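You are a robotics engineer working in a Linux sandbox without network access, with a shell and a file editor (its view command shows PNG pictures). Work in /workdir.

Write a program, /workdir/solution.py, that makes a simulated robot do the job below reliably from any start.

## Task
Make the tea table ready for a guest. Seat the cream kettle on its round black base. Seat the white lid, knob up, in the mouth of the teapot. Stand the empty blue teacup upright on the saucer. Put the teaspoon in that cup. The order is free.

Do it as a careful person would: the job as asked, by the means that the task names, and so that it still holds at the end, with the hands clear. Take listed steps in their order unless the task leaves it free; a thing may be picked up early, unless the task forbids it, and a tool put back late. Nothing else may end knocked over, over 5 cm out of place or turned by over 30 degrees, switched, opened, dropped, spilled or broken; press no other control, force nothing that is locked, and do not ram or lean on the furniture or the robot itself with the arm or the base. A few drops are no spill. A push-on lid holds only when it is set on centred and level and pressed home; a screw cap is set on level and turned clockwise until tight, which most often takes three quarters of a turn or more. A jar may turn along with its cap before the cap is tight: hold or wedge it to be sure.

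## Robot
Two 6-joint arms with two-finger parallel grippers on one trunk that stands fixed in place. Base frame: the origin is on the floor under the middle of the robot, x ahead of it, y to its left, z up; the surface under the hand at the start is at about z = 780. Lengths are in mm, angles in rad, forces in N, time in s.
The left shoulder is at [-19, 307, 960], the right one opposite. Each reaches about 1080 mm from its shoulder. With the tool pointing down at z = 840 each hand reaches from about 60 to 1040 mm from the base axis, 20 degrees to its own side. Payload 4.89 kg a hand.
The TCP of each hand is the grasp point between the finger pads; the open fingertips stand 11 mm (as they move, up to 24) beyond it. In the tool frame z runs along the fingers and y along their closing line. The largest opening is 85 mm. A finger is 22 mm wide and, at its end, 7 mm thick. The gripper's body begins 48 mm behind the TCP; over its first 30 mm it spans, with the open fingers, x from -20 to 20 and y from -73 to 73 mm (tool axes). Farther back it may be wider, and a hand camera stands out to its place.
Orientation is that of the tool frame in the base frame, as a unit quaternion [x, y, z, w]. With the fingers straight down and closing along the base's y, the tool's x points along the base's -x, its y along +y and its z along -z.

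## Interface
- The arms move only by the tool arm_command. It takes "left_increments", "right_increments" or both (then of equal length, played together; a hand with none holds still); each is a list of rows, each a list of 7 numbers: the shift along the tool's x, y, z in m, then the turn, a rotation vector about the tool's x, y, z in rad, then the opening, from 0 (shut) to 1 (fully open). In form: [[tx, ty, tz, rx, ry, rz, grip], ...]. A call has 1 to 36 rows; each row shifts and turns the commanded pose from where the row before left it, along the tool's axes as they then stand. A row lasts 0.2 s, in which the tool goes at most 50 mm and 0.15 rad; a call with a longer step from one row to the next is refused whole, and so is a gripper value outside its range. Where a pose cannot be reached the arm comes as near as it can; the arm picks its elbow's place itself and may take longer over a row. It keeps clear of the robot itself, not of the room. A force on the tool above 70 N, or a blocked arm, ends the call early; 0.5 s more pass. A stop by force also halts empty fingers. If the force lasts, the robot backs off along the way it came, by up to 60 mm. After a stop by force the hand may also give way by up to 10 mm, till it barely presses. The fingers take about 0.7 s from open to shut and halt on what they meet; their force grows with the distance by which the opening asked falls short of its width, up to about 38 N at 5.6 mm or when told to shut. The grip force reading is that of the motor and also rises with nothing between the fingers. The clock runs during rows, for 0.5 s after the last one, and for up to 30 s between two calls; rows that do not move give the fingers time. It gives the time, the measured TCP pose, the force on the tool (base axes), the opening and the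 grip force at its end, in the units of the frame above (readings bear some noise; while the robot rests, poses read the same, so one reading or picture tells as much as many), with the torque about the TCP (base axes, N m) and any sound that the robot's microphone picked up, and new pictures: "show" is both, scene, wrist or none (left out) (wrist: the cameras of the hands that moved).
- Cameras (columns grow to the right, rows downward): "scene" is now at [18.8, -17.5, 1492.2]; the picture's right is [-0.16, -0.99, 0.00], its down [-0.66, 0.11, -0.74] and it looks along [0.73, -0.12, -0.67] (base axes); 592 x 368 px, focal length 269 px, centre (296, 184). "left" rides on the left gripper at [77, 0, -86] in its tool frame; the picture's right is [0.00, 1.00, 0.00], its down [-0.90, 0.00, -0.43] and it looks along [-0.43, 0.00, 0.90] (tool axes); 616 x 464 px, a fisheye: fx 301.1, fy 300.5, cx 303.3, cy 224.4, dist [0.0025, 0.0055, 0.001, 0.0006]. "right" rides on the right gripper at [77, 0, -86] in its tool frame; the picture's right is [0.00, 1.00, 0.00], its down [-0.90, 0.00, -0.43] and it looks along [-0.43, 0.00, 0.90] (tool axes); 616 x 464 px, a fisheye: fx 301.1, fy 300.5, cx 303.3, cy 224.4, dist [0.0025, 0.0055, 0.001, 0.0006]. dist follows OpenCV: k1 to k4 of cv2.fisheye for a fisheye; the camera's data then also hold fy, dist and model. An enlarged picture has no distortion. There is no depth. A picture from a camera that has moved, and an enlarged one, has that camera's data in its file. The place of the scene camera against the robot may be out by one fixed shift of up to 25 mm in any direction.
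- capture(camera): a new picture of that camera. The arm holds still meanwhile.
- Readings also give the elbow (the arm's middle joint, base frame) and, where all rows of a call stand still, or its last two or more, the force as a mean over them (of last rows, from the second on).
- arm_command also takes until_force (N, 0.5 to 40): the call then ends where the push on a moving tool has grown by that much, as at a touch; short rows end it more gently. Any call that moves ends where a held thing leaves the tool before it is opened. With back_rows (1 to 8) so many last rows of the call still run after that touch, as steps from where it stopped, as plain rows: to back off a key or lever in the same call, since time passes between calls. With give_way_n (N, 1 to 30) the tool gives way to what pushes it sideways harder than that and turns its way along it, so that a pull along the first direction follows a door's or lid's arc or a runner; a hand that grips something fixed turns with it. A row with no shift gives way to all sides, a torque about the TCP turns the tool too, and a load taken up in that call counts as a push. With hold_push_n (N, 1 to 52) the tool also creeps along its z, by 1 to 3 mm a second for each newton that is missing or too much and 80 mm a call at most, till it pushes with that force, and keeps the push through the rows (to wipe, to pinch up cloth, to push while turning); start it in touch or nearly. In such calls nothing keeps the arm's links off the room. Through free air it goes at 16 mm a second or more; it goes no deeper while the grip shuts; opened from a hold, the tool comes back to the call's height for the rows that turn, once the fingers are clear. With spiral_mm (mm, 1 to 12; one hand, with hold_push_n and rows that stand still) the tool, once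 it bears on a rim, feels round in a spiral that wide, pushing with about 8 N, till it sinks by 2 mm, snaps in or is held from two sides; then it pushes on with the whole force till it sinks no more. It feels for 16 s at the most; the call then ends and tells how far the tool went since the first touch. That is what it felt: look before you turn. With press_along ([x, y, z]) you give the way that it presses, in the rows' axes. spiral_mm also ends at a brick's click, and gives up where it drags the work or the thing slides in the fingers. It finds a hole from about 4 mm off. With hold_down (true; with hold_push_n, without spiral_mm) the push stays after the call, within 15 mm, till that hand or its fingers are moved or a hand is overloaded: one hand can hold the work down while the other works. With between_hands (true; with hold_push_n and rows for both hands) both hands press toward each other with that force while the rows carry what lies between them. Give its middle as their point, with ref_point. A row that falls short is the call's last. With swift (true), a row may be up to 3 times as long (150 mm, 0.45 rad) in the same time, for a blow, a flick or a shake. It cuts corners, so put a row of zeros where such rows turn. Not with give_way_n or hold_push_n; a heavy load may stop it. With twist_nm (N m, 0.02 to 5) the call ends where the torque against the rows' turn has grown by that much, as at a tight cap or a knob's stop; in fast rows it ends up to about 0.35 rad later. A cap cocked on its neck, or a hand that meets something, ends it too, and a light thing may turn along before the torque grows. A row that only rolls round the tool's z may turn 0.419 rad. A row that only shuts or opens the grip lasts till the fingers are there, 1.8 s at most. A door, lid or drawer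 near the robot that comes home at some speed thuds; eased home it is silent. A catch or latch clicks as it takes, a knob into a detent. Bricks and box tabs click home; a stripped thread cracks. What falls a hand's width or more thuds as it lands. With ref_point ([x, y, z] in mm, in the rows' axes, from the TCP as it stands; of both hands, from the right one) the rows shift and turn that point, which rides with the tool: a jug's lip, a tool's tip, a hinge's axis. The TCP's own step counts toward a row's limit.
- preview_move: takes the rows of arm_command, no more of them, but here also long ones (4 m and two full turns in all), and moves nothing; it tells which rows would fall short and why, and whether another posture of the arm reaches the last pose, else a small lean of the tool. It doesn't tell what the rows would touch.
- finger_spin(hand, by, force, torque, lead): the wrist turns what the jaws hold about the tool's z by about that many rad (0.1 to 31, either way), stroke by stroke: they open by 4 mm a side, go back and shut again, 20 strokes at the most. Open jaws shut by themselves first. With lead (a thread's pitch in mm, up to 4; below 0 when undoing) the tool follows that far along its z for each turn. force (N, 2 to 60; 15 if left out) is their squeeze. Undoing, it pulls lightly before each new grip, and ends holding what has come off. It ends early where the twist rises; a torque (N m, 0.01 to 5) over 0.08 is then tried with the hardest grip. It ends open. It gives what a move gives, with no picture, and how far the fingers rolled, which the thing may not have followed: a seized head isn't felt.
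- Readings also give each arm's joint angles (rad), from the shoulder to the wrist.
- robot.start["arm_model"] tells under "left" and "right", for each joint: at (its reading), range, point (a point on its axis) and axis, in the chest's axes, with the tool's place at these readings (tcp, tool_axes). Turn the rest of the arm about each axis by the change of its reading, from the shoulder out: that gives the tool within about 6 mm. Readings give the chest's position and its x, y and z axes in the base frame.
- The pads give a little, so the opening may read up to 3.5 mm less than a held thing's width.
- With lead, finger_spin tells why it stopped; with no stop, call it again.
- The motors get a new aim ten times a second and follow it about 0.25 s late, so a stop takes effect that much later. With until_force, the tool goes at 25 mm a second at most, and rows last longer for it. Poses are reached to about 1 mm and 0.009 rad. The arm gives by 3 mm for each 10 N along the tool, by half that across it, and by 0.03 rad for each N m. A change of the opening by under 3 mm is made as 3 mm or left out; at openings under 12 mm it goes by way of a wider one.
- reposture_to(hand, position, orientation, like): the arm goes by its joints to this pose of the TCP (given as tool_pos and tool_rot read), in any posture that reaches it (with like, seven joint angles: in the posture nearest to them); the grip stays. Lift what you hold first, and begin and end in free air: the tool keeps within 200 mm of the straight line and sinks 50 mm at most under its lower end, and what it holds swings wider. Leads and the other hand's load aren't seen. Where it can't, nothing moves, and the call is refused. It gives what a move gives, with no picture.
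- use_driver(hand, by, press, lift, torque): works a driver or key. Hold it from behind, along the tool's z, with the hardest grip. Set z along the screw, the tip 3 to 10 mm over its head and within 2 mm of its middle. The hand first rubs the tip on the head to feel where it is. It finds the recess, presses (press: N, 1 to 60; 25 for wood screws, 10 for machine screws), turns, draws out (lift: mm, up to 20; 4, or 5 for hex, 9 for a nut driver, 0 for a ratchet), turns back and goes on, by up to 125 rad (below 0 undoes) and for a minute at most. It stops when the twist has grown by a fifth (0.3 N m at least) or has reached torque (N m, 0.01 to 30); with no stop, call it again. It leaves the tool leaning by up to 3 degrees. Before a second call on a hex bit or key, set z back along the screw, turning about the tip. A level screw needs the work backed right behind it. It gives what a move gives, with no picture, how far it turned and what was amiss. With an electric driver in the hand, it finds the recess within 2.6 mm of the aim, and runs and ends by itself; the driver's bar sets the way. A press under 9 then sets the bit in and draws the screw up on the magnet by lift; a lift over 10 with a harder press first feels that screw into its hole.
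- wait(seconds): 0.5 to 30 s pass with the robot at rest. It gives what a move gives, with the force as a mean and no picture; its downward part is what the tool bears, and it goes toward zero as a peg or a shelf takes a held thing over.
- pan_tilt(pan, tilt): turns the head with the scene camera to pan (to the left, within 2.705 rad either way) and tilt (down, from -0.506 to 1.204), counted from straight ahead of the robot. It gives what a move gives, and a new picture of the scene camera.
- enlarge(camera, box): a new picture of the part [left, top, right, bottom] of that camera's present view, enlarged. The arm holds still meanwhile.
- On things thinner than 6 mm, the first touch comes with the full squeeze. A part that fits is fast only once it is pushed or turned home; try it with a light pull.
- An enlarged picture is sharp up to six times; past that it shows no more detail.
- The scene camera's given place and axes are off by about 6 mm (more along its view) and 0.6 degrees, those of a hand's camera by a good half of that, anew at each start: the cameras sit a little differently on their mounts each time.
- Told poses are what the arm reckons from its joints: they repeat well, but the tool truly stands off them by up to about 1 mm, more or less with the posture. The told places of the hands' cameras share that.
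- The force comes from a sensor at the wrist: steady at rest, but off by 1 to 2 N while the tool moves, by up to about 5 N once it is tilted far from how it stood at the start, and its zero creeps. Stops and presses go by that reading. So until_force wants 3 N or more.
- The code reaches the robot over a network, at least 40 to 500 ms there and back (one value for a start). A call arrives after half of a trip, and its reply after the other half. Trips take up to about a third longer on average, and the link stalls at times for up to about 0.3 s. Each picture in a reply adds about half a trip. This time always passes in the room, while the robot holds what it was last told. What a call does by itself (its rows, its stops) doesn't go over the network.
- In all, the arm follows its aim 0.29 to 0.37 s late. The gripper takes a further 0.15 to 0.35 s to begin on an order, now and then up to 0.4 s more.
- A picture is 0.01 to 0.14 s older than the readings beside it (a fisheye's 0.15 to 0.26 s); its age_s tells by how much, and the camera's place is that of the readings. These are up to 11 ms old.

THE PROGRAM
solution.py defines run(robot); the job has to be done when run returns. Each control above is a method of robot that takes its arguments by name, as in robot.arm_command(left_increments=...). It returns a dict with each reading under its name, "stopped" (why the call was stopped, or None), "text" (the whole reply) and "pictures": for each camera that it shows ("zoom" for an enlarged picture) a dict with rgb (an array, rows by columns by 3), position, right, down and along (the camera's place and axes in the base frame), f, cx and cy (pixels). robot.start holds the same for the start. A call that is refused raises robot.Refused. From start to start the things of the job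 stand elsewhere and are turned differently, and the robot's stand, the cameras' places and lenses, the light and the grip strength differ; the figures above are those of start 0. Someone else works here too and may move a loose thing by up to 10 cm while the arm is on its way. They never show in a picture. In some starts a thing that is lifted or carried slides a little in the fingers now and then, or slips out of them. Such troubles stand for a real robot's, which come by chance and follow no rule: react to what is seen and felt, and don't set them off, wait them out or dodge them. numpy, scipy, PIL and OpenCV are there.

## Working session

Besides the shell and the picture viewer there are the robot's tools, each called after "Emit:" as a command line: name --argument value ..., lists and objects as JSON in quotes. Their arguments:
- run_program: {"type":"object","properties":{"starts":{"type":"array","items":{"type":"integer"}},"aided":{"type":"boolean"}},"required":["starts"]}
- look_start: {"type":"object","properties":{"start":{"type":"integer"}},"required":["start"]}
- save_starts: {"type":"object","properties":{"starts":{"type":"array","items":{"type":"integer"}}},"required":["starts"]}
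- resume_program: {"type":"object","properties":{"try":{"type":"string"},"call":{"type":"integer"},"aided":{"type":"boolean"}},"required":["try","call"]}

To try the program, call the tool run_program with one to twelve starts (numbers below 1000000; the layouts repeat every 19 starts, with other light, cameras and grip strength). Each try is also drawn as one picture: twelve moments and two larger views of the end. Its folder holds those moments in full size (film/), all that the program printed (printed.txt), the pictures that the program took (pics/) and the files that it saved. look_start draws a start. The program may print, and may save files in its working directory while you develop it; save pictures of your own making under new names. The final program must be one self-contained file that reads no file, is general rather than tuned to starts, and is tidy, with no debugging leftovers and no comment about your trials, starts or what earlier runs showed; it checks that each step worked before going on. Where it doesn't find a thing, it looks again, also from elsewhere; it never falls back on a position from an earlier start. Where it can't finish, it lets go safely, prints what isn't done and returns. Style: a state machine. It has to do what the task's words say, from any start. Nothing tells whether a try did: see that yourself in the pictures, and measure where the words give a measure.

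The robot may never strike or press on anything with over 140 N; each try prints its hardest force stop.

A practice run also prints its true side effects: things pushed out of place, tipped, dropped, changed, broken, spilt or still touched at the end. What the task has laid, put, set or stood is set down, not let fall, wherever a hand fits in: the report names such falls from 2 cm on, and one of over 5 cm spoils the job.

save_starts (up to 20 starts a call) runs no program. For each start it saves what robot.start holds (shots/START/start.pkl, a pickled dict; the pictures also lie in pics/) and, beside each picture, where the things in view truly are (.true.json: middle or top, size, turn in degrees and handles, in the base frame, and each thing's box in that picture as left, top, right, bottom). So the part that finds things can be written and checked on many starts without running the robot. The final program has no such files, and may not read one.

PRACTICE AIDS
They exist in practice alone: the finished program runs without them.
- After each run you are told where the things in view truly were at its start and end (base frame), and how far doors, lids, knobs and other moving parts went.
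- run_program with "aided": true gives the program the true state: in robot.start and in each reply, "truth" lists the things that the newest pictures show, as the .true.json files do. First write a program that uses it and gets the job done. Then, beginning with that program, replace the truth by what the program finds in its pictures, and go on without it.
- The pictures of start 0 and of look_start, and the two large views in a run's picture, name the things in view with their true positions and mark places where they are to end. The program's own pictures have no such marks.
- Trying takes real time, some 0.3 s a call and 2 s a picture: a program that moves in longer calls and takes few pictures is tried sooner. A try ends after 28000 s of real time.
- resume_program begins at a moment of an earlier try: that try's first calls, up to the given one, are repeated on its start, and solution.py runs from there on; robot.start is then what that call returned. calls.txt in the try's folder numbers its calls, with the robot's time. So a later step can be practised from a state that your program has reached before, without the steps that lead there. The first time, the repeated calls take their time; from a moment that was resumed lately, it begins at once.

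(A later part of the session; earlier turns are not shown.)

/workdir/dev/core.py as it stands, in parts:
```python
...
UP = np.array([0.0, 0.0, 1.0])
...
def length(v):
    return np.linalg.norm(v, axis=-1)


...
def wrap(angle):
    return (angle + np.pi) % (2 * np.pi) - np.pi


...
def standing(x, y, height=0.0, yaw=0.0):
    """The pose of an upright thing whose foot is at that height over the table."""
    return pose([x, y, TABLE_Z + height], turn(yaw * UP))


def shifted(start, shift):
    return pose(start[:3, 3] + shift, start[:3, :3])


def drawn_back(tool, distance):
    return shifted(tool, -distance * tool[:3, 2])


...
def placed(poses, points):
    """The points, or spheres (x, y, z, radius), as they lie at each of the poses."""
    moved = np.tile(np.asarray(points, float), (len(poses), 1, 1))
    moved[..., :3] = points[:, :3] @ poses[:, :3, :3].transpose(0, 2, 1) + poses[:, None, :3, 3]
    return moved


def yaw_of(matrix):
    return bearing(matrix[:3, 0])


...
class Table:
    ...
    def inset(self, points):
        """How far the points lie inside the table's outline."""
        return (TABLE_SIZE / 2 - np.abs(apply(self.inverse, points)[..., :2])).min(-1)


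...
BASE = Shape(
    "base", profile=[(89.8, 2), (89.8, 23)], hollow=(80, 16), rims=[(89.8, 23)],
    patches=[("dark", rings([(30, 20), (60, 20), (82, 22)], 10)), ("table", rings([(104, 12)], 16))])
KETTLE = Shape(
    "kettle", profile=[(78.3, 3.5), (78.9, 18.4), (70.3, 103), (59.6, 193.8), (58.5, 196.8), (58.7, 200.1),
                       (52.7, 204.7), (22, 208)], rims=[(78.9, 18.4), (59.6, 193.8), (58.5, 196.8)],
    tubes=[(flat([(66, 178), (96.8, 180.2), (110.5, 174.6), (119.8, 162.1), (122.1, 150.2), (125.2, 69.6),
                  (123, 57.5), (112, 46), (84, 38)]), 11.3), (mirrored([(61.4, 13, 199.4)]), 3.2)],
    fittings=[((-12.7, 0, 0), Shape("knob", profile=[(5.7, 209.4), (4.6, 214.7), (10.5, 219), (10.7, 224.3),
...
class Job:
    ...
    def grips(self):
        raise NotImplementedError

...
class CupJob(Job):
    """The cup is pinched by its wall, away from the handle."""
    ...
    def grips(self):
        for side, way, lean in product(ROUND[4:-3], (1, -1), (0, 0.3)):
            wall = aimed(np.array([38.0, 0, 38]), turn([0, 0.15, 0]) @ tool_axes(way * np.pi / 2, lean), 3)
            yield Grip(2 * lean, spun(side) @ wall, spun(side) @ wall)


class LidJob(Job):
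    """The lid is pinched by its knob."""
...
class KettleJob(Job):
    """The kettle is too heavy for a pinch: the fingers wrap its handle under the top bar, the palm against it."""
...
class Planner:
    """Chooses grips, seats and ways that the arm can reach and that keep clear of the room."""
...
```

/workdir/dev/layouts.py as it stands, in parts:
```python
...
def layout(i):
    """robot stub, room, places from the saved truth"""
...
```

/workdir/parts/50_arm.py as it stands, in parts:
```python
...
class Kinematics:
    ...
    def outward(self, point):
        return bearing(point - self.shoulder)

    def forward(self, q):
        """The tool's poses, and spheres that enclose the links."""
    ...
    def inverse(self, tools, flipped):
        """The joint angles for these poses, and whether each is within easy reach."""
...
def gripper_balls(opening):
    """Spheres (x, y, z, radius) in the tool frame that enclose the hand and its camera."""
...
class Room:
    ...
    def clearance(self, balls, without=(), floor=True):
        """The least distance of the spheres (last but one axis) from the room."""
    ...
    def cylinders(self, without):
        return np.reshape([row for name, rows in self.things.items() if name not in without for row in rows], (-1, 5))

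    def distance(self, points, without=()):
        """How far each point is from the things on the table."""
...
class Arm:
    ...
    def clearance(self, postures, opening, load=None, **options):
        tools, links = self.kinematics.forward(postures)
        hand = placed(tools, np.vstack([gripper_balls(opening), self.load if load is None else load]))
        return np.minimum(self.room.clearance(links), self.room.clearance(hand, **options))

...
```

```bash
cd /workdir && cat parts/40_shapes.py parts/45_find.py; cat dev/layouts.py dev/topview.py
```

```text
# ---------------------------------------------------------------- the things and their shapes

def flat(corners, yaw=0.0):
    """Points given as (radius, height) in an upright plane through the axis."""
    radius, height = np.asarray(corners, float).T
    return radius[:, None] * heading(yaw) + height[:, None] * UP


def rings(corners, count):
    return np.concatenate([ring(radius, height, count, i) for i, (radius, height) in enumerate(corners)])


def mirrored(half):
    return np.r_[half, (np.array(half) * [1, -1, 1])[::-1]]


class Shape:
    """A round body with tubes on it. Its frame stands in the middle of its foot, x toward its handle.

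    profile: (radius, height) from foot to top. hollow: radius and floor of the space inside.
    rims: circles that show as edges from all sides. tubes: (centre line, radius).
    fittings: (offset, shape) of round parts off its axis. bulges: further spheres that take up room.
    patches and marks: (colour, points) that tell where it stands and how it is turned.
    sure: the least score with which it counts as found.
    """

    def __init__(self, name, patches=(), marks=(), profile=(), hollow=(0, 999), rims=(), tubes=(), fittings=(),
                 bulges=(), sure=0.4):
        self.name, self.patches, self.marks, self.sure = name, patches, marks, sure
        self.hollow, self.rims, self.fittings = hollow, rims, fittings
        self.profile = np.array(profile, float).reshape(-1, 2)
        self.tubes = [(trace(corners, 4.0), radius) for corners, radius in tubes]
        self.extras = np.array([(*centre, max(radius, 3.0)) for corners, radius in tubes
                                for centre in trace(corners, 1.5 * max(radius, 8.0))] + list(bulges)).reshape(-1, 4)
        skin = [(*centre, 4.0) for radius, height in (trace(profile, 14.0) if profile else ())
                for centre in ring(max(radius - 4, 0), max(height, 4), 1 + int(radius / 2))]
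        self.balls = np.r_[self.extras, np.reshape(skin, (-1, 4))]
        self.middle = (self.balls[:, :3].min(0) + self.balls[:, :3].max(0)) / 2
        self.size = (length(self.balls[:, :3] - self.middle) + self.balls[:, 3]).max()

    def cylinders(self, place):
        """Upright cylinders (x, y, radius, low, high) that enclose it."""
        found = [(x, y, radius, z - radius, z + radius) for x, y, z, radius in placed(place[None], self.extras)[0]]
        for (r0, z0), (r1, z1) in zip(self.profile, self.profile[1:]):
            x, y, z = apply(place, (z0 + z1) / 2 * UP)
            half = abs(z1 - z0) / 2 + max(r0, r1) * np.sin(tilt_of(place))
            found.append((x, y, max(r0, r1), z - half, z + half))
        return np.array(found)

    def hides(self, eye, points):
        """Which points the round body hides from the eye."""
        if not len(self.profile):
            return np.zeros(len(points), bool)
        radius, height = self.profile.T
        rays, reach = unit(eye - points), np.hypot(radius.max(), np.ptp(height) / 2)
        entry = np.maximum(dot(self.middle * UP - points, rays) - reach, 0)
        way = points + (entry + np.linspace(1.2, np.sqrt(2 * reach), 36)[:, None] ** 2)[..., None] * rays
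        r, z = length(way[..., :2]), way[..., 2]
        outside_hollow = np.maximum(r - self.hollow[0], self.hollow[1] - z)
        return (np.minimum(np.interp(z, height, radius, -9, -9) - r, outside_hollow) > 0.5).any(0)

    def contour(self, eye):
        """The points that the eye sees as edges, each with the direction across its edge."""
        found = [np.hstack(part.contour(eye - offset)) + (*offset, 0, 0, 0) for offset, part in self.fittings]

        def add(centres, tangents, radius=0.0):
            across = unit(np.cross(tangents, eye - centres))
            found.extend(np.c_[centres + radius * way * across, way * across] for way in (1, -1)[:1 + (radius > 0)])

        def circle(radius, height):
            points = ring(radius, height, 20 + int(radius))
            return points, np.cross(UP, points), unit(points * [1, 1, 0])

        for centres, radius in self.tubes:
            add(centres, np.gradient(centres, axis=0), radius)
        for rim in self.rims:
            add(*circle(*rim)[:2])
        if not len(self.profile):
            return np.hsplit(np.concatenate(found), 2)
        faces = np.r_[[(0, -1)], unit(np.diff(self.profile, axis=0) @ [[0, -1], [1, 0]]), [(0, 1)]]
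        for corner, below, above in zip(self.profile, faces, faces[1:]):
            points, tangents, out = circle(*corner)
            turning = np.prod([dot(out * face[0] + UP * face[1], eye - points) for face in (below, above)], 0) < 0
            if tuple(corner) not in self.rims:
                add(points[turning], tangents[turning])
        for low, high, (out, up) in zip(self.profile, self.profile[1:], faces[1:]):
            cosine = (low[0] - up * (eye[2] - low[1]) / (out + 1e-9)) / (length(eye[:2]) + 1e-9)
            for way in (-1, 1) if abs(cosine) < 1 else ():
                side = flat(trace([low, high], 4.0)[1:], bearing(eye) + way * np.arccos(cosine))
                add(side, flat([high - low], bearing(side[0])))
        found = np.concatenate(found)
        return np.hsplit(found[~self.hides(eye, found[:, :3])], 2)


CUP_FORM = dict(
    profile=[(21.8, 0), (24, 8), (36.7, 21.8), (40.9, 47), (41.7, 55.5)], hollow=(38.5, 20),
    rims=[(41.7, 55.5), (38.8, 55.5)])
CUP = Shape(
    "cup", **CUP_FORM, tubes=[(flat([(43, 48), (53, 52), (61, 48), (63, 38), (55, 26), (40, 20)]), 3.6)],
    patches=[("blue", rings([(40, 55)], 20)), ("grey", rings([(12, 55), (28, 55)], 8))],
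    marks=[("grey", flat([(49, 51), (53, 52), (57, 50), (61, 48), (63, 42)]))])
FULL_CUP = Shape(
    "full cup", **CUP_FORM, bulges=[(0, 0, 5, 52)],
    patches=[("tea", rings([(5, 40), (15, 40)], 6)), ("grey", rings([(35, 52)], 12))])
SAUCER = Shape(
    "saucer", profile=[(40, 0), (68, 15.5)], hollow=(66, 4), rims=[(68, 15.5), (39.4, 5.2)],
    patches=[("table", rings([(53, 12)], 12)), ("edge", rings([(68, 15.5)], 24)), ("flower", rings([(18, 5)], 8))])
SPOON = Shape(
    "spoon", tubes=[(mirrored([(118, 0, 2.5), (115, 4.4, 2.5), (103, 4.5, 2), (88, 4.2, 3.5), (68, 3.1, 7.8),
                               (48, 2, 12.2), (33, 1.6, 12.6), (24, 3.2, 10.8), (18, 8.9, 9.5), (10, 12.6, 10),
                               (0, 13.9, 10), (-10, 11.5, 10.2), (-18, 7, 10.8), (-22, 0, 10.8)]), 0.0)],
    bulges=[(0, 0, 8, 8)],
    patches=[("grey", rings([(3, 9), (9, 9)], 5)), ("table", rings([(30, 5)], 12))],
    marks=[("grey", flat(trace([(68, 8), (88, 3.5), (112, 2)], 6))),
           ("table", mirrored(trace([(40, 13, 4), (115, 15, 2)], 15)))])
LID = Shape(
    "lid", profile=[(36, 0), (36, 7), (42.8, 8.4), (42.8, 10.5), (27, 18), (6, 24.8), (5, 29), (9.7, 33.5),
                    (9.2, 38.4), (6.9, 40.4)],
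    patches=[("pale", rings([(15, 21), (35, 14)], 10)), ("table", rings([(54, 8)], 16))], sure=0.65)
TEAPOT = Shape(
    "teapot", profile=[(44.6, 0), (53, 11.6), (67.7, 41), (70.8, 57), (69.4, 73.5), (61.6, 99.5), (55.7, 107),
                       (42.6, 111.5), (41.5, 117.5)], hollow=(39.5, 90), rims=[(39.1, 117), (39.1, 111)],
    tubes=[(flat([(72, 93), (90, 95), (107, 88), (118, 72), (112, 54), (90, 39), (70, 30)]), 8.0),
           (flat([(-90, 66), (-107, 96), (-121, 115)]), 8.0)],
    patches=[("pale", rings([(50, 109), (45, 112)], 10)), ("shade", rings([(10, 117), (26, 117)], 6)),
             ("table", rings([(100, 10)], 16))],
    marks=[("pale", flat([(80, 95), (92, 95), (104, 90), (114, 79), (118, 68), (-100, 85), (-115, 107)])),
           ("table", mirrored([(100, 25, 90), (115, 25, 75), (140, 0, 75)]))])
BASE = Shape(
    "base", profile=[(89.8, 2), (89.8, 23)], hollow=(80, 16), rims=[(89.8, 23)],
    patches=[("dark", rings([(30, 20), (60, 20), (82, 22)], 10)), ("table", rings([(104, 12)], 16))])
KETTLE = Shape(
    "kettle", profile=[(78.3, 3.5), (78.9, 18.4), (70.3, 103), (59.6, 193.8), (58.5, 196.8), (58.7, 200.1),
                       (52.7, 204.7), (22, 208)], rims=[(78.9, 18.4), (59.6, 193.8), (58.5, 196.8)],
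    tubes=[(flat([(66, 178), (96.8, 180.2), (110.5, 174.6), (119.8, 162.1), (122.1, 150.2), (125.2, 69.6),
                  (123, 57.5), (112, 46), (84, 38)]), 11.3), (mirrored([(61.4, 13, 199.4)]), 3.2)],
    fittings=[((-12.7, 0, 0), Shape("knob", profile=[(5.7, 209.4), (4.6, 214.7), (10.5, 219), (10.7, 224.3),
                                                     (8.5, 227)]))],
    bulges=[(-13, 0, 218, 14), (-62, 0, 188, 16), (49, -81, 20, 12), (58, -97, 20, 18)],
    patches=[("dark", rings([(15, 206), (45, 202)], 8)), ("pale", rings([(68, 130), (75, 60)], 12))],
    marks=[("dark", flat(trace([(80, 180), (111, 175), (122.5, 150), (126, 72)], 15))),
           ("light", mirrored(trace([(85, 24, 180), (120, 24, 165), (126, 24, 80)], 25)))])
SHAPES = (KETTLE, BASE, TEAPOT, CUP, FULL_CUP, LID, SAUCER, SPOON)


# ---------------------------------------------------------------- finding things

TRIALS = np.r_[np.zeros((1, 6)), np.random.default_rng(0).uniform(-1, 1, (2500, 6))]


def likeness(patches, places, pictures):
    """From 0 to 1 for each place: do the patches have their colours there?"""
    score = np.ones(len(places))
    for colour, points in patches:
        points = placed(places, points)
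        hits, seen = np.moveaxis(sum(p.read(p.layer(colour), p.project(points)).mean(1) for p in pictures), -1, 0)
        score *= np.maximum(hits, 0) / np.maximum(seen, 0.4)
    return score ** (1 / len(patches))


def edge_strength(picture, points, across, offsets):
    """How much of an edge there is, from 0 to 1, at these offsets across each point."""
    pixels = picture.project(points[:, None] + offsets[:, None] * across[:, None])
    step = unit(pixels[:, -1:] - pixels[:, :1])
    change = picture.read(picture.colour, pixels + step) - picture.read(picture.colour, pixels - step)
    change = length(change * [2, 2, 1])
    return change / (change + 0.15)


def visible_contour(shape, place, picture, others=()):
    """The contour's points and directions as far as the picture shows them, and what share that is."""
    points, across = shape.contour(apply(np.linalg.inv(place), picture.position))
    points, across = apply(place, points), across @ place[:3, :3].T
    seen = picture.shows(points)
    for other, other_place in others:
        seen &= ~other.hides(*(apply(np.linalg.inv(other_place), p) for p in (picture.position, points)))
    return points[seen], across[seen], seen.mean()


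def fit_edges(shape, place, pictures, leeway, others=()):
    """Move the shape, by about its leeway (3 shifts, 3 turns), till its contour lies on edges.

    Gives the place and the share of the visible contour that then has an edge.
    """
    leeway, moved, grain, share = np.array(leeway, float), np.zeros(6), 0.25, 0.0
    for searching in (True, False, False):
        centre = apply(place, shape.middle * UP)
        reach = leeway[:3].max() + leeway[3:].max() * shape.size + 2 if searching else 4.0
        offsets = np.arange(-reach, reach, grain)
        slopes, strengths, blur = [], [], []
        for picture in pictures:
            points, across, seen = visible_contour(shape, place, picture, others)
            if seen:
                slopes.append(np.c_[across, np.cross(points - centre, across)] * leeway)
                strengths.append(edge_strength(picture, points, across, offsets))
                blur.append(0.4 + length(points - picture.position) / picture.data["f"])
        if sum(map(len, slopes)) < 20:
            return place, 0.0
        slopes, strengths, blur = map(np.concatenate, (slopes, strengths, blur))
        rows, step = np.arange(len(slopes)), np.zeros(6)
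        for scale in (1.0, 0.35, 0.12) if searching else ():
            smooth = gaussian_filter1d(strengths, 0.1 * reach * scale / grain, axis=1)
            trials = step + scale * TRIALS
            at = np.clip((trials @ slopes.T + reach) / grain + 0.5, 0, len(offsets) - 1).astype(int)
            step = trials[(smooth[rows, at].mean(1) - 0.005 * dot(trials, trials)).argmax()]
        peaks = strengths * (strengths >= maximum_filter1d(strengths, 5, axis=1)) * (strengths > 0.25)
        for _ in range(4):
            miss = (offsets - (slopes @ step)[:, None]) / blur[:, None]
            support = peaks * np.exp(-miss ** 2 / 2)
            weights = support.max(1) / blur ** 2
            step = np.linalg.solve(slopes.T @ (slopes * weights[:, None]) + 4 * np.eye(6),
                                   slopes.T @ (weights * offsets[support.argmax(1)]) - 4 * moved)
        share = (peaks * (np.abs(miss) < 1)).any(1).mean()
        moved += step
        spin = turn(step[3:] * leeway[3:])
        place = pose(centre + step[:3] * leeway[:3] + spin @ (place[:3, 3] - centre), spin @ place[:3, :3])
    return place, share


def fit_loose(shape, place, pictures, others=()):
    """Fit a thing that may have shifted or tipped any way, as in the fingers or on another thing."""
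    best = (place, 0.0)
    for jolt in np.r_[np.zeros((1, 6)), np.eye(6), -np.eye(6)]:
        start = place @ pose(shape.middle + 12 * jolt[:3], turn(0.25 * jolt[3:])) @ pose(-shape.middle)
        best = max(best, fit_edges(shape, start, pictures, [7, 7, 7, 0.1, 0.1, 0.1], others), key=lambda fit: fit[1])
        if best[1] > 0.75:
            break
    return best


def find(shape, pictures, room, near=None, reach=150.0, height=0.0, beside=()):
    """The most likely place of an upright thing on the table, and how sure it is (0 to 1)."""
    points = room.table.grid(6.0).reshape(-1, 3) + height * UP
    if near is not None:
        points = points[length(points[:, :2] - near[:2, 3]) < reach]
    points = points[room.distance(points + 8 * UP, [shape.name, "clutter", *beside]) > 5]
    places = np.tile(np.eye(4), (len(points), 1, 1))
    places[:, :3, 3] = points
    scores = likeness(shape.patches, places, pictures)
    best = (None, 0.0)
    for _ in range(4):
        if not len(scores) or scores.max() < max(0.25, best[1]):
            break
        place = places[scores.argmax()]
        scores[length(points - place[:3, 3]) < 25] = 0
        if shape.marks:
            turned = np.array([pose(place[:3, 3] + shift, turn(yaw * UP)) for shift in (0, *ring(3.0, 0, 5))
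                               for yaw in np.arange(0, 2 * np.pi, 0.05)])
            place = turned[likeness(shape.marks, turned, pictures).argmax()]
        place, share = fit_edges(shape, place, pictures, [10, 10, 0, 0, 0, 0.1 * bool(shape.marks)])
        sure = likeness([*shape.patches, *shape.marks], place[None], pictures)[0] * share
        best = max(best, (place, sure), key=lambda entry: entry[1])
    return best


def find_clutter(pictures, room):
    """Cylinders around whatever else stands on the table."""
    levels = np.arange(55, 240, 20)
    points = room.table.grid(8.0, -10)[None] + levels[:, None, None, None] * UP
    bare = seen = 0
    for picture in pictures:
        votes = picture.layer("table").copy()
        for x, y, radius, low, high in room.cylinders(["clutter"]):
            corners = picture.project(rings([(radius + 5, low - 5), (radius + 5, high + 5)], 16) + (x, y, 0))
            if np.abs(corners).max() < 3000:
                cv2.fillConvexPoly(votes, cv2.convexHull(corners.astype(np.int32)), (0, 0))
        pixels = picture.project(points)
        table, free = np.moveaxis(picture.read(votes, pixels), -1, 0)
        before_table = room.table.inset(picture.on_level(pixels, TABLE_Z)) > 0
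        bare, seen = bare + table * before_table, seen + free * before_table
    filled = (seen > 1.5) & (bare < 0.2 * seen)
    count, labels = cv2.connectedComponents(
        cv2.morphologyEx(filled[0].astype(np.uint8), cv2.MORPH_OPEN, np.ones((4, 4))))
    found = []
    for label in range(1, count):
        blob = labels == label
        (x, y), radius = cv2.minEnclosingCircle(points[0, blob, :2].astype(np.float32))
        solid = np.cumprod(filled[:, blob].mean(1) > 0.3).sum()
        found.append((x, y, max(radius + 12, 50), TABLE_Z, TABLE_Z + max(levels[solid - 1] + 10, 75)))
    return found


from ds import *
import json,glob,types
def layout(i):
    """robot stub, room, places from the saved truth"""
    start=pickle.load(open(f'/workdir/shots/{i}/start.pkl','rb'))
    T=[]
    for k in (i,i+19):
        for f in glob.glob(f'/workdir/shots/{k}/pics/*.true.json'):
            j=json.load(open(f)); T+= j if isinstance(j,list) else j.get('things',j.get('truth',[]))
    D={};other=[]
    for t in T:
        if 'size' not in t or t['centre'][2]>1000: continue
        if t['name']=='milk jug' or t['name']=='floral teacup' and (abs(t['yaw']-45)<.5 and t['centre'][1]>-100 or t['centre'][0]<350): other.append((*t['centre'][:2],55,840,965 if t['name']=='milk jug' else 897))
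        else: D[t['name']]=t
    table=Table(718,457,0) if i==7 else Table(798,-220,-np.pi/4)
    room=Room(table);P={SH[n]:true_pose(t) for n,t in D.items() if n in SH}
    room.things={sh.name:sh.cylinders(p) for sh,p in P.items()};room.things['clutter']=list(set(other))
    arm=Arm(types.SimpleNamespace(start=start),'left' if i==7 else 'right',room)
    return arm,room,P
if __name__=='__main__':
    import time
    for i in range(19):
        arm,room,P=layout(i);pl=Planner(arm);o=f'{i:2d}'
        for job in (CupJob(),LidJob(),KettleJob(),SpoonJob()):
            if job.thing not in P or job.target not in P: o+=f' | {job.thing.name} n/a';continue
            t0=time.time();plan=pl.plan(job,P[job.thing],P[job.target])
            o+=f' | {job.thing.name} '+('NONE' if plan is None else f'{plan.grip.cost:.2f}')+f' {time.time()-t0:.1f}s'
            if job.thing is KETTLE: o+=f' rel {np.degrees(wrap(yaw_of(P[KETTLE])-arm.kinematics.outward(P[KETTLE][:3,3])+np.pi)):.0f}'
            end=P[job.target]@(plan.seat if plan else job.seats()[12]);P[job.thing]=end;room.things[job.thing.name]=job.thing.cylinders(end)
        print(o)
from layouts import *
def topview(arm,room,extra=(),s=.55,title=''):
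    im=np.full((int(760*s),int(1080*s),3),255,np.uint8)
    def px(p):
        q=apply(room.table.inverse,[p[0],p[1],840]);return (int((q[0]+540)*s),int((330-q[1])*s))
    cv2.rectangle(im,(int(95*s),int(65*s)),(int(985*s),int(595*s)),(0,0,0),1)
    for n,rows in room.things.items():
        for x,y,r,lo,hi in rows: cv2.circle(im,px((x,y)),int(r*s),(0,0,255) if n=='kettle' else (150,150,150),1)
    for way in extra:
        for p in way: cv2.line(im,px(p[:2,3]),px(apply(p,[120,0,0])),(255,0,0),1)
        for x,y,r,lo,hi in KETTLE.cylinders(way[-1]): cv2.circle(im,px((x,y)),int(r*s),(0,160,0),1)
    k=[r for r in room.things['kettle']][-1];cv2.line(im,px(k),px(arm.kinematics.shoulder),(0,200,200),1)
    cv2.putText(im,title,(5,20),0,.6,(0,0,0),1)
    return im
if __name__=='__main__':
    ims=[]
    for i in (14,16,2,12,17,9):
        arm,room,P=layout(i);ims.append(topview(arm,room,title=str(i)))
    cv2.imwrite('/tmp/v1.png',np.vstack([np.hstack(ims[:3]),np.hstack(ims[3:])]))
```

```bash
cd /workdir && cat parts/20_picture.py parts/30_calib.py; cat dev/spy.py dev/build.sh; cat solution.py
```

```text
# ---------------------------------------------------------------- pictures

class Picture:
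    """A picture with its camera. Colours are held as log(red/green), log(blue/green), log(green)."""

    def __init__(self, data, tool=None, opening=FULL_OPENING):
        self.data, self.tool, self.opening = data, tool, opening
        self.size = np.array(data["rgb"].shape[1::-1])
        log = np.log(cv2.GaussianBlur(data["rgb"].astype(np.float32), (0, 0), 0.8) + 4)
        self.colour = np.dstack([log[..., 0] - log[..., 1], log[..., 2] - log[..., 1], log[..., 1]])
        self.table_colour = np.array([0.27, -0.13, 4.8], np.float32)
        self.layers = {}
        self.correct(np.zeros(6))

    def correct(self, error):
        """Place the camera as told, plus a shift and a turn along its own axes."""
        told = np.column_stack([self.data[axis] for axis in ("right", "down", "along")])
        self.position = self.data["position"] + told @ error[:3]
        self.axes = told @ turn(error[3:])

    def project(self, points):
        local = (points - self.position) @ self.axes
        side, depth = local[..., :2], local[..., 2:]
        if self.data.get("model") == "fisheye":
            flat = unit(side) * np.arctan2(length(side)[..., None], depth)
        else:
            flat = side / np.maximum(depth, 1e-3)
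        return flat * self.data["f"] + (self.data["cx"], self.data["cy"])

    def rays(self, pixels):
        """The rays of these pixels of an undistorted picture."""
        side = (pixels - np.array([self.data["cx"], self.data["cy"]])) / self.data["f"]
        return unit(side @ self.axes[:, :2].T + self.axes[:, 2])

    def on_level(self, pixels, z):
        rays = self.rays(pixels)
        return self.position + rays * ((z - self.position[2]) / rays[..., 2:])

    def read(self, layer, pixels):
        count = pixels.size // 2
        grid = np.resize((pixels - 0.5).astype(np.float32), (count // 1000 + 1, 1000, 2))
        values = cv2.remap(layer, grid, None, cv2.INTER_LINEAR, borderMode=cv2.BORDER_REPLICATE)
        return values.reshape(-1, *layer.shape[2:])[:count].reshape(pixels.shape[:-1] + layer.shape[2:])

    def shows(self, points):
        """Which points lie in the picture, not hidden by the fingers."""
        pixels = self.project(points)
        seen = (pixels > 6).all(-1) & (pixels < self.size - 6).all(-1)
        if self.tool is not None:
            eye, local = (apply(np.linalg.inv(self.tool), p) for p in (self.position, points))
            rays = local - eye
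            for x, reach in ((13.0, fingertip(self.opening) + 3), (-11.0, fingertip(self.opening) + 3),
                             (22.0, -12.0)):
                share = (x - eye[0]) / np.minimum(rays[..., 0], -1e-6)
                y, z = eye[1] + share * rays[..., 1], eye[2] + share * rays[..., 2]
                seen &= (share > 1) | (z > reach) | ((np.abs(y) < self.opening / 2 - 3) & (z > -28))
        return seen

    def pinkness(self):
        """Per pixel, from 0 to 1: could this be the table top, in whatever light?"""
        red, blue, bright = np.moveaxis(self.colour, -1, 0)
        return (ramp(red, 0.1, 0.17) * ramp(red, 0.48, 0.4) * ramp(red + blue, -0.02, 0.06)
                * ramp(blue, -0.3, -0.23) * ramp(bright, 3.7, 4.0))

    def balance(self, table):
        """Take the table's colour in this picture as the measure for all other colours."""
        points = table.grid(10.0).reshape(-1, 3)
        pixels = self.project(points[self.shows(points)])
        if len(pixels):
            pink = self.read(self.colour, pixels)[self.read(self.pinkness(), pixels) > 0.5]
            if len(pink) > 15:
                self.table_colour = np.median(pink, axis=0)

    def layer(self, colour):
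        """Per pixel, from 0 to 1: how well it has this colour, and whether the room shows there."""
        if not self.layers:
            red, blue, bright = np.moveaxis(self.colour - self.table_colour, -1, 0)
            grey, slope = ramp(red, -0.06, -0.12), np.hypot(*np.gradient(bright + blue))
            layers = {
                "table": ramp(np.abs(red), 0.11, 0.06) * ramp(bright, -1.1, -0.8),
                "grey": grey,
                "pale": grey * ramp(bright, -0.6, -0.1),
                "shade": grey * ramp(bright, 0.0, -0.5),
                "dark": ramp(bright, -0.5, -0.85) * ramp(red, 0.15, 0.05),
                "light": ramp(bright, -0.85, -0.5),
                "tea": ramp(red, 0.12, 0.25) * ramp(bright, -0.4, -0.8),
                "blue": spread_out(ramp(blue - red, 0.24, 0.32) * ramp(blue, 0.03, 0.08), 3),
                "flower": spread_out(ramp(np.abs(red), 0.12, 0.25), 6),
                "edge": spread_out(ramp(slope, 0.015, 0.04), 2)}
            pixels = level_grid((0, 0), self.size, 8, 0).transpose(1, 0, 2)[..., :2] + 4
            free = self.shows(self.position + 1000 * self.rays(pixels)).astype(np.float32)
            free = cv2.resize(free, None, fx=8, fy=8)[:self.size[1], :self.size[0]]
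            self.layers = {name: np.dstack([layer * free, free]).astype(np.float32) for name, layer in layers.items()}
        return self.layers[colour]


def spread_out(layer, pixels):
    return cv2.blur(cv2.dilate(layer, np.ones((2 * pixels - 1,) * 2)), (pixels + 1,) * 2)


def ramp(value, zero, one):
    return np.clip((value - zero) / (one - zero), 0, 1)


def level_grid(low, high, spacing, z):
    x, y = np.meshgrid(np.arange(low[0], high[0], spacing), np.arange(low[1], high[1], spacing),
                       indexing="ij")
    return np.stack([x, y, np.full_like(x, z, float)], -1)


class Table:
    """The table top; its frame lies in its middle, x along the long side."""

    def __init__(self, x, y, yaw):
        self.pose = standing(x, y, yaw=yaw)
        self.inverse = np.linalg.inv(self.pose)

    def grid(self, spacing, margin=0.0):
        half = TABLE_SIZE / 2 + margin
        return apply(self.pose, level_grid(-half, half, spacing, 0.0))

    def inset(self, points):
        """How far the points lie inside the table's outline."""
        return (TABLE_SIZE / 2 - np.abs(apply(self.inverse, points)[..., :2])).min(-1)


def find_table(pictures):
    """The rectangle of the table's size that is pink inside and not pink around it."""
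    pinkness = [picture.pinkness() for picture in pictures]

    def search(x, y, yaws, reach, spacing):
        best = (-np.inf, None)
        inner = np.round(TABLE_SIZE / spacing / 2).astype(int) * 2 + 1
        outer = inner + 2 * int(60 / spacing)
        for yaw in yaws:
            points = Table(x, y, yaw).grid(spacing, reach + 60)
            vote, weight = 0, 1e-6
            for picture, pink in zip(pictures, pinkness):
                trust = picture.shows(points) * (0.1 if picture.tool is None else 1.0)
                vote = vote + trust * (picture.read(pink, picture.project(points)) - 0.3)
                weight = weight + trust
            vote = vote / np.maximum(weight, 0.25)
            inside, around = (cv2.boxFilter(vote, -1, tuple(size[::-1].tolist()), normalize=False,
                                            borderType=cv2.BORDER_CONSTANT) for size in (inner, outer))
            score = (2 * inside - around) / inner.prod()
            at = np.unravel_index(score.argmax(), score.shape)
            best = max(best, (score[at], (*points[at][:2], yaw)), key=lambda entry: entry[0])
        return best

    _, (x, y, yaw) = search(700, 0, np.radians(np.arange(-90, 90, 5)), 800, 20.0)
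    _, (x, y, yaw) = search(x, y, yaw + np.radians(np.arange(-6, 7, 1.5)), 60, 8.0)
    score, place = search(x, y, yaw + np.radians(np.arange(-1, 1.1, 0.5)), 20, 5.0)
    return Table(*place) if score > 0.08 else None


# ---------------------------------------------------------------- camera calibration

def match_specks(pictures, table):
    """Specks of the table top found in two pictures: (picture, pixel, other picture, pixel) each."""
    spacing, patch, reach = 0.8, 11, 22
    points = table.grid(spacing)
    inside = table.inset(points) > 15
    maps = []
    for picture in pictures:
        pixels = picture.project(points)
        pink = (picture.read(picture.pinkness(), pixels) > 0.5).astype(np.uint8)
        bare = cv2.morphologyEx(pink, cv2.MORPH_CLOSE, np.ones((9, 9))) * (inside & picture.shows(points))
        bare = cv2.erode(bare, np.ones((2 * patch + 5,) * 2))
        bright = cv2.GaussianBlur(picture.read(picture.colour[..., 2].copy(), pixels), (0, 0), 1.0)
        maps.append((bright - cv2.GaussianBlur(bright, (0, 0), 5.0), bare))

    def summit(before, top, after):
        return 0.5 * (before - after) / (before - 2 * top + after)

    matches, wide = [], patch + reach
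    for i, (detail, bare) in enumerate(maps):
        specks = cv2.goodFeaturesToTrack(detail, 70, 0.01, 15, mask=bare, blockSize=7)
        for column, row in ([] if specks is None else specks.reshape(-1, 2).astype(int)):
            if min(row, column, len(detail) - 1 - row, detail.shape[1] - 1 - column) < wide:
                continue
            speck = detail[row - patch:row + patch + 1, column - patch:column + patch + 1]
            for j in range(i + 1, len(maps)):
                if not maps[j][1][row, column]:
                    continue
                window = maps[j][0][row - wide:row + wide + 1, column - wide:column + wide + 1]
                fit = cv2.matchTemplate(window, speck, cv2.TM_CCOEFF_NORMED)
                r, c = np.unravel_index(fit.argmax(), fit.shape)
                if fit[r, c] > 0.75 and 0 < min(r, c) and max(r, c) < 2 * reach:
                    step = (r - reach + summit(*fit[r - 1:r + 2, c]), c - reach + summit(*fit[r, c - 1:c + 2]))
                    there = points[row, column] + table.pose[:3, :2] @ step * spacing
                    matches.append((i, *pictures[i].project(points[row, column]), j, *pictures[j].project(there)))
    return np.array(matches).reshape(-1, 6)


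def calibrate(pictures, table):
    """The shift and turn of a hand camera on its mount that make its pictures agree, or None."""
    matches = match_specks(pictures, table)
    if len(matches) < 40:
        return None
    spread = np.array([4, 4, 4, 0.006, 0.006, 0.006])

    def misfit(error):
        places = np.zeros((2, len(matches), 3))
        for index, picture in enumerate(pictures):
            picture.correct(error * spread)
            for side, seen in enumerate((matches[:, :3], matches[:, 3:])):
                own = seen[:, 0] == index
                places[side, own] = picture.on_level(seen[own, 1:], TABLE_Z)
        return np.r_[(places[0] - places[1])[:, :2].ravel(), 0.5 * error]

    error = least_squares(misfit, np.zeros(6), loss="soft_l1", f_scale=0.7).x
    error = least_squares(misfit, error, loss="cauchy", f_scale=0.5).x
    return error * spread if np.median(np.abs(misfit(error))) < 0.8 else None


"""dev instrumentation: logs states, fits and truth"""
import sys,pickle,time; sys.path.insert(0,'/workdir/dev')
import core
from core import *
from ds import OFF,SH
np.set_printoptions(precision=1,suppress=True,linewidth=170)
TRUTH={};PICS=[];STEPS=[]
def tp(t):
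    if t['name']=='kettle' and t['tilt']:
        y=np.radians(t['yaw']);th=max(t['foot_top_z'][1]-t['foot_top_z'][0]-196,0)/216
        c=np.array([*t['centre'][:2],np.mean(t['foot_top_z'])])+turn(y*UP)@turn([0,-th,0])@[-31.5,0,-98]
        return f"TRUE(nose down) {c[:2]} z{c[2]-840:.0f} yaw{t['yaw']:.0f} tilt{np.degrees(th):.1f}"
    y=np.radians(t['yaw']);c=np.array(t['centre'],float)-OFF[t['name']]*heading(y)
    return f"TRUE {c[:2]} z{t['foot_top_z'][0]-840:.0f} yaw{(t['yaw']+180*(t['name']=='teaspoon')+180)%360-180:.0f} tilt{t.get('tilt')}"
def ps(p): return 'None' if p is None else f"{p[:2,3]} z{p[2,3]-840:.1f} yaw{np.degrees(yaw_of(p)):.0f} tilt{np.degrees(tilt_of(p)):.1f}"
class Spy:
    trace=False
    def __init__(s,robot): s.r=robot;s.start=robot.start;s.Refused=robot.Refused;s.n=0;s.t=0;s.t0=time.time()
    def __getattr__(s,name):
        f=getattr(s.r,name)
        def call(**k):
            if s.n>700 or time.time()-s.t0>1500: raise RuntimeError('dev cap reached')
            r=f(**k);s.n+=1;s.t=r.get('time_s',s.t)
            for t in r.get('truth') or []:
                if t['name']=='floral teacup' and (abs(t['yaw']-45)<.5 and t['centre'][1]>-30 or t['centre'][0]<350 or t['centre'][2]>1200): continue
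                if t['name'] in SH: TRUTH[SH[t['name']]]=(s.n,t)
            if r.get('stopped'): print(f'     #{s.n} stopped: {r["stopped"][:150]}'.replace('the force on the tool changed by as much as was asked','TOUCH').split('TOUCH;')[0],[r.get(x+'_contact_force') for x in ('left','right') if x+'_increments' in k])
            if s.trace and name=='arm_command': print(f'     #{s.n}',*[np.array(r['right_'+x]) for x in ('tool_pos','contact_force','torque','width')],truth(KETTLE,s))
            return r
        return call
def truth(shape,spy):
    return tp(TRUTH[shape][1])+('' if TRUTH[shape][0]==spy.n else f' (old #{TRUTH[shape][0]})') if shape in TRUTH else ''
def instrument(robot):
    spy=Spy(robot);depth=[0]
    f0,e0,s0,o0=core.find,core.fit_edges,Arm.snap,Arm.set_opening
    def find(shape,pics,*a,**k):
        depth[0]+=1;p,s=f0(shape,pics,*a,**k);depth[0]-=1
        print(f'     find {shape.name} {s:.2f} {ps(p)}  {truth(shape,spy)}');return p,s
    def fit(shape,place,pics,lee,*a,**k):
        p,s=e0(shape,place,pics,lee,*a,**k)
        if not depth[0]:
            print(f'     fit {shape.name} {s:.2f} {ps(p)} d{(p-place)[:3,3]}  {truth(shape,spy)}');FITS.append((spy.n,shape.name,place,p))
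        return p,s
    FITS=[]
    l0=core.fit_loose
    def loose(shape,place,pics,*a,**k):
        depth[0]+=1;p,s=l0(shape,place,pics,*a,**k);depth[0]-=1
        print(f'     loose {shape.name} {s:.2f} {ps(p)} d{(p-place)[:3,3]}  {truth(shape,spy)}');FITS.append((spy.n,shape.name,place,p));return p,s
    core.fit_loose=loose
    def snap(self,*a,**k):
        p=s0(self,*a,**k);PICS.append(dict(n=spy.n,data=p.data,tool=p.tool,opening=p.opening,truth={s.name:t for s,(n,t) in TRUTH.items() if n==spy.n}));return p
    def so(self,o):
        f=self.reading('contact_force');o0(self,o)
        print(f'     #{spy.n} opening {o:.0f}: w {self.width:.1f} ff {self.reading("finger_force"):.0f} F {f}->{self.reading("contact_force")} tool {self.tool[:3,3]}')
    core.find,core.fit_edges,Arm.snap,Arm.set_opening=find,fit,snap,so
    for st in State:
        name=st.name.lower()
        if hasattr(TeaTable,name):
            def mk(g,name):
                def h(self,*a,**k):
                    STEPS.append(1);assert len(STEPS)<250,'dev step cap';print(f'{name.upper()} {self.job.thing.name if self.job else ""} #{spy.n} t={spy.t:.0f}');return g(self,*a,**k)
                return h
            setattr(TeaTable,name,mk(getattr(TeaTable,name),name))
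    def save(m):
        pickle.dump(dict(pics=PICS,fits=FITS,err=m.arm.camera_error,table=m.room.table.pose),open('log.pkl','wb'))
    return spy,save
def run_logged(robot,setup=None):
    out=sys.stdout;sys.stdout=open('log.txt','w',buffering=1)
    spy,save=instrument(robot);m=TeaTable(spy)
    if setup: setup(m)
    try: m.run()
    except Exception:
        import traceback;traceback.print_exc(file=sys.stdout);out.write(traceback.format_exc()[-300:])
    finally: save(m);sys.stdout.close();sys.stdout=out
cd /workdir; cat parts/*.py > dev/core.py
import sys; sys.path.insert(0,'/workdir/dev')
from wraptest import *
def run(robot):
    wraptests(robot,[(96,87,154),(96,90.5,154),(100,88,153),(100,89,149),(104,91,152),(96,88,150),(92,86,155),(96,88,156.5)],ups=(10,20))
```

```bash
cd /workdir && sh dev/build.sh && cat > /tmp/k4.py <<'E'
import sys; sys.path.insert(0,'/workdir/dev')
from layouts import *
np.set_printoptions(precision=2,suppress=True,linewidth=200)
def why(arm,tools,job):
    q,easy=arm.kinematics.inverse(tools,job.flipped)
    T,links=arm.kinematics.forward(q)
    hand=placed(T,gripper_balls(job.opening))
    out=[]
    for i in range(len(tools)):
        if not easy[i]:
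            out.append('IK(q3 %.2f q5 %.2f lim %s)'%(q[i,2],q[i,4],np.where((q[i]<arm.kinematics.low)|(q[i]>arm.kinematics.high))[0]));continue
        l=[arm.room.clearance(links[i,k][None]) for k in range(links.shape[1])]
        h=arm.room.clearance(hand[i],[job.thing.name],floor=False)
        k=int(np.argmin(l))
        out.append('ok' if min(min(l),h)>4 else 'link%d %.0f z%.0f ins%.0f d%.0f hand %.0f'%(k,l[k],links[i,k,2]-840,arm.room.table.inset(links[i,k,:3]),arm.room.distance(links[i,k,:3][None])[0],h))
    return out
for i in map(int,sys.argv[1:]):
    arm,room,P=layout(i);pl=Planner(arm);job=KettleJob()
    for j in (CupJob(),LidJob()):
        plan=pl.plan(j,P[j.thing],P[j.target]);end=P[j.target]@plan.seat;P[j.thing]=end;room.things[j.thing.name]=j.thing.cylinders(end)
    g=list(job.grips())[0].coming
    K=P[KETTLE];B=P[BASE]
    print('L',i,'kettle',K[:2,3],'rel',np.degrees(wrap(yaw_of(K)-arm.kinematics.outward(K[:3,3])+np.pi)).round(),'r',length((K[:3,3]-arm.kinematics.shoulder)[:2]).round(),'base r',length((B[:3,3]-arm.kinematics.shoulder)[:2]).round())
    for nm,X,h in (('pick',K,0),('seat',B,16)):
        for rel in range(-80,81,20):
            pl_=standing(*X[:2,3],h,arm.kinematics.outward(X[:3,3])+np.pi+np.radians(rel))
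            t=pl_@g
            print('  ',nm,rel,why(arm,np.array([t,drawn_back(t,95),shifted(t,42*UP)]),job))
E
python /tmp/k4.py 5 6 4
```

```text
L 5 kettle [ 899.93 -501.89] rel 87.0 r 844.0 base r 1076.0
   pick -80 ['IK(q3 0.81 q5 -3.01 lim [4])', 'IK(q3 0.23 q5 -2.94 lim [4])', 'IK(q3 0.82 q5 -3.01 lim [4])']
   pick -60 ['ok', 'IK(q3 1.23 q5 -2.92 lim [4])', 'ok']
   pick -40 ['ok', 'ok', 'ok']
   pick -20 ['ok', 'ok', 'ok']
   pick 0 ['ok', 'link6 -32 z113 ins-140 d313 hand -17', 'ok']
   pick 20 ['link6 -21 z124 ins-158 d230 hand -6', 'link6 -32 z113 ins-239 d317 hand -17', 'ok']
   pick 40 ['link6 -21 z124 ins-200 d233 hand -6', 'IK(q3 1.77 q5 -0.20 lim [])', 'ok']
   pick 60 ['IK(q3 1.36 q5 -0.13 lim [])', 'IK(q3 1.22 q5 -0.22 lim [])', 'IK(q3 1.37 q5 -0.13 lim [])']
   pick 80 ['IK(q3 0.18 q5 -0.39 lim [])', 'IK(q3 0.00 q5 -0.49 lim [2])', 'link4 -86 z59 ins-153 d186 hand 12']
   seat -80 ['IK(q3 0.00 q5 -3.02 lim [2 4])', 'IK(q3 0.00 q5 -2.99 lim [2 4])', 'IK(q3 0.00 q5 -3.02 lim [2 4])']
   seat -60 ['IK(q3 0.00 q5 -2.76 lim [2])', 'IK(q3 0.00 q5 -2.85 lim [2])', 'IK(q3 0.00 q5 -2.76 lim [2])']
   seat -40 ['IK(q3 0.00 q5 -2.35 lim [2])', 'ok', 'IK(q3 0.00 q5 -2.35 lim [2])']
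   seat -20 ['ok', 'ok', 'ok']
   seat 0 ['ok', 'ok', 'ok']
   seat 20 ['link5 -42 z192 ins73 d8 hand 94', 'ok', 'link6 -38 z182 ins63 d17 hand 94']
   seat 40 ['IK(q3 0.00 q5 -0.48 lim [2])', 'ok', 'IK(q3 0.00 q5 -0.48 lim [2])']
   seat 60 ['IK(q3 0.00 q5 -0.14 lim [2])', 'IK(q3 0.00 q5 -0.12 lim [2])', 'IK(q3 0.00 q5 -0.14 lim [2])']
   seat 80 ['IK(q3 0.00 q5 -0.28 lim [2])', 'IK(q3 0.00 q5 -0.36 lim [2])', 'IK(q3 0.00 q5 -0.28 lim [2])']
L 6 kettle [ 837.08 -477.59] rel 52.0 r 779.0 base r 1009.0
   pick -80 ['IK(q3 1.10 q5 -3.00 lim [4])', 'IK(q3 0.74 q5 -2.91 lim [4])', 'IK(q3 1.11 q5 -3.00 lim [4])']
   pick -60 ['ok', 'IK(q3 1.48 q5 -2.95 lim [4])', 'ok']
   pick -40 ['ok', 'link6 -2 z113 ins105 d53 hand 37', 'ok']
   pick -20 ['ok', 'ok', 'ok']
   pick 0 ['link6 -21 z124 ins-114 d230 hand 206', 'link6 -32 z113 ins-175 d233 hand -17', 'ok']
   pick 20 ['link6 -21 z124 ins-189 d236 hand -6', 'link6 -32 z113 ins-271 d328 hand -20', 'ok']
   pick 40 ['IK(q3 1.77 q5 -0.28 lim [])', 'IK(q3 2.03 q5 -0.14 lim [])', 'IK(q3 1.74 q5 -0.28 lim [])']
   pick 60 ['IK(q3 1.52 q5 -0.16 lim [])', 'IK(q3 1.40 q5 -0.28 lim [])', 'IK(q3 1.53 q5 -0.16 lim [])']
   pick 80 ['link4 -129 z16 ins-176 d199 hand -6', 'link4 -142 z3 ins-253 d294 hand -20', 'link4 -87 z58 ins-176 d195 hand 36']
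   seat -80 ['IK(q3 0.00 q5 -3.02 lim [2 4])', 'IK(q3 0.00 q5 -2.98 lim [2 4])', 'IK(q3 0.00 q5 -3.02 lim [2 4])']
   seat -60 ['IK(q3 0.00 q5 -2.77 lim [2])', 'IK(q3 0.00 q5 -2.87 lim [2])', 'IK(q3 0.00 q5 -2.77 lim [2])']
   seat -40 ['ok', 'ok', 'ok']
   seat -20 ['ok', 'ok', 'ok']
   seat 0 ['ok', 'ok', 'ok']
   seat 20 ['link6 -27 z140 ins93 d28 hand 102', 'ok', 'link6 -27 z182 ins93 d28 hand 136']
   seat 40 ['link6 -88 z140 ins81 d-33 hand 102', 'link5 -54 z178 ins-5 d-4 hand 149', 'link6 -66 z182 ins81 d-11 hand 136']
   seat 60 ['IK(q3 0.51 q5 -0.13 lim [])', 'IK(q3 0.62 q5 -0.13 lim [])', 'IK(q3 0.46 q5 -0.13 lim [])']
   seat 80 ['IK(q3 0.00 q5 -0.31 lim [2])', 'IK(q3 0.00 q5 -0.39 lim [2])', 'IK(q3 0.00 q5 -0.31 lim [2])']
L 4 kettle [1007.21 -512.2 ] rel 28.0 r 952.0 base r 1028.0
   pick -80 ['IK(q3 0.00 q5 -3.02 lim [2 4])', 'IK(q3 0.00 q5 -2.97 lim [2 4])', 'IK(q3 0.00 q5 -3.02 lim [2 4])']
   pick -60 ['ok', 'IK(q3 0.66 q5 -2.89 lim [])', 'ok']
   pick -40 ['ok', 'ok', 'ok']
   pick -20 ['ok', 'ok', 'ok']
   pick 0 ['ok', 'ok', 'ok']
   pick 20 ['ok', 'link6 -32 z113 ins-170 d304 hand -17', 'ok']
   pick 40 ['link6 -21 z124 ins-131 d213 hand 76', 'IK(q3 1.36 q5 -0.29 lim [])', 'ok']
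   pick 60 ['IK(q3 0.94 q5 -0.12 lim [])', 'IK(q3 0.87 q5 -0.15 lim [])', 'IK(q3 0.93 q5 -0.12 lim [])']
   pick 80 ['IK(q3 0.00 q5 -0.33 lim [2])', 'IK(q3 0.00 q5 -0.42 lim [2])', 'IK(q3 0.00 q5 -0.33 lim [2])']
   seat -80 ['IK(q3 0.00 q5 -3.02 lim [2 4])', 'IK(q3 0.00 q5 -2.98 lim [2 4])', 'IK(q3 0.00 q5 -3.02 lim [2 4])']
   seat -60 ['IK(q3 0.00 q5 -2.77 lim [2])', 'IK(q3 0.00 q5 -2.86 lim [2])', 'IK(q3 0.00 q5 -2.77 lim [2])']
   seat -40 ['link6 -19 z140 ins183 d36 hand 4', 'link6 -8 z129 ins205 d47 hand -16', 'ok']
   seat -20 ['ok', 'ok', 'ok']
   seat 0 ['ok', 'ok', 'ok']
   seat 20 ['ok', 'ok', 'ok']
   seat 40 ['link6 -11 z140 ins85 d44 hand 98', 'ok', 'link6 -8 z182 ins85 d47 hand 136']
   seat 60 ['IK(q3 0.23 q5 -0.13 lim [])', 'IK(q3 0.49 q5 -0.13 lim [])', 'IK(q3 0.09 q5 -0.13 lim [2])']
   seat 80 ['IK(q3 0.00 q5 -0.30 lim [2])', 'IK(q3 0.00 q5 -0.38 lim [2])', 'IK(q3 0.00 q5 -0.30 lim [2])']
```

View /workdir/start0/pics/000_scene.png

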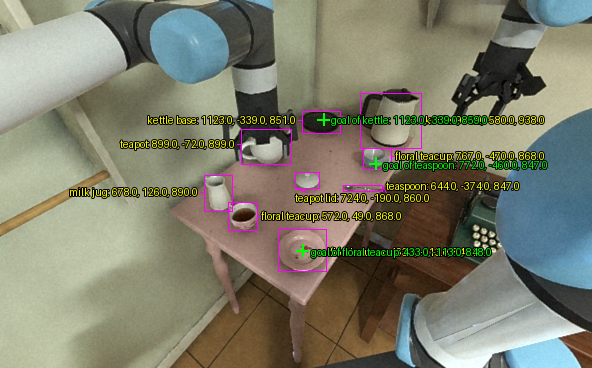

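```bash
cd /workdir && ls runs shots/5/pics; cat dev/mont.py; cat dev/room.py | head -40
```

```text
runs:
002_start1
003_start1
004_start11
005_start11
006_start11
007_start11
008_start11
010_start2
010_start7
011_start3
012_start3
013_start3
014_start1
014_start9
015_start1
016_start1

shots/5/pics:
000_left.json
000_left.png
000_left.true.json
000_right.json
000_right.png
000_right.true.json
000_scene.json
000_scene.png
000_scene.true.json
import sys,cv2,numpy as np
def mont(ims,out,cols=3,h=None):
    ims=[cv2.imread(i) if isinstance(i,str) else i for i in ims]
    if h: ims=[cv2.resize(i,(int(i.shape[1]*h/i.shape[0]),h),interpolation=cv2.INTER_AREA) for i in ims]
    H=max(i.shape[0] for i in ims);W=max(i.shape[1] for i in ims)
    P=[]
    for i in ims:
        p=np.zeros((H,W,3),np.uint8);p[:i.shape[0],:i.shape[1]]=i if i.ndim==3 else i[...,None];P.append(p)
    cols=min(cols,len(P))
    while len(P)%cols:P.append(np.zeros_like(P[0]))
    cv2.imwrite(out,np.vstack([np.hstack(P[k:k+cols]) for k in range(0,len(P),cols)]))
if __name__=='__main__':
    mont(sys.argv[4:],sys.argv[1],int(sys.argv[2]),int(sys.argv[3]) or None)
import sys; sys.path.insert(0,'/workdir/dev')
from lib import *
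from mont import mont
ims=[]
for i in [1,3,7,14]:
    s=pickle.load(open(f'/workdir/shots/{i}/start.pkl','rb'))
    c=s['pictures']['scene']
    xs,ys=np.meshgrid(np.arange(1500,0,-2.5),np.arange(900,-1000,-2.5),indexing='ij')
    P=np.stack([xs,ys,np.full_like(xs,840)],-1)
    uv=project(c,P).astype(np.float32)
    im=cv2.remap(c['rgb'],uv[...,0]-.5,uv[...,1]-.5,cv2.INTER_LINEAR)[...,::-1].copy()
    for x in range(0,1500,200): cv2.line(im,(0,int((1500-x)/2.5)),(760,int((1500-x)/2.5)),(0,255,0),1);cv2.putText(im,str(x),(0,int((1500-x)/2.5)),0,.4,(0,0,255))
    for y in range(-1000,900,200): cv2.line(im,(int((900-y)/2.5),0),(int((900-y)/2.5),600),(0,255,0),1);cv2.putText(im,str(y),(int((900-y)/2.5),12),0,.4,(0,0,255))
    ims.append(im)
mont(ims,'/tmp/a.png',2)
```

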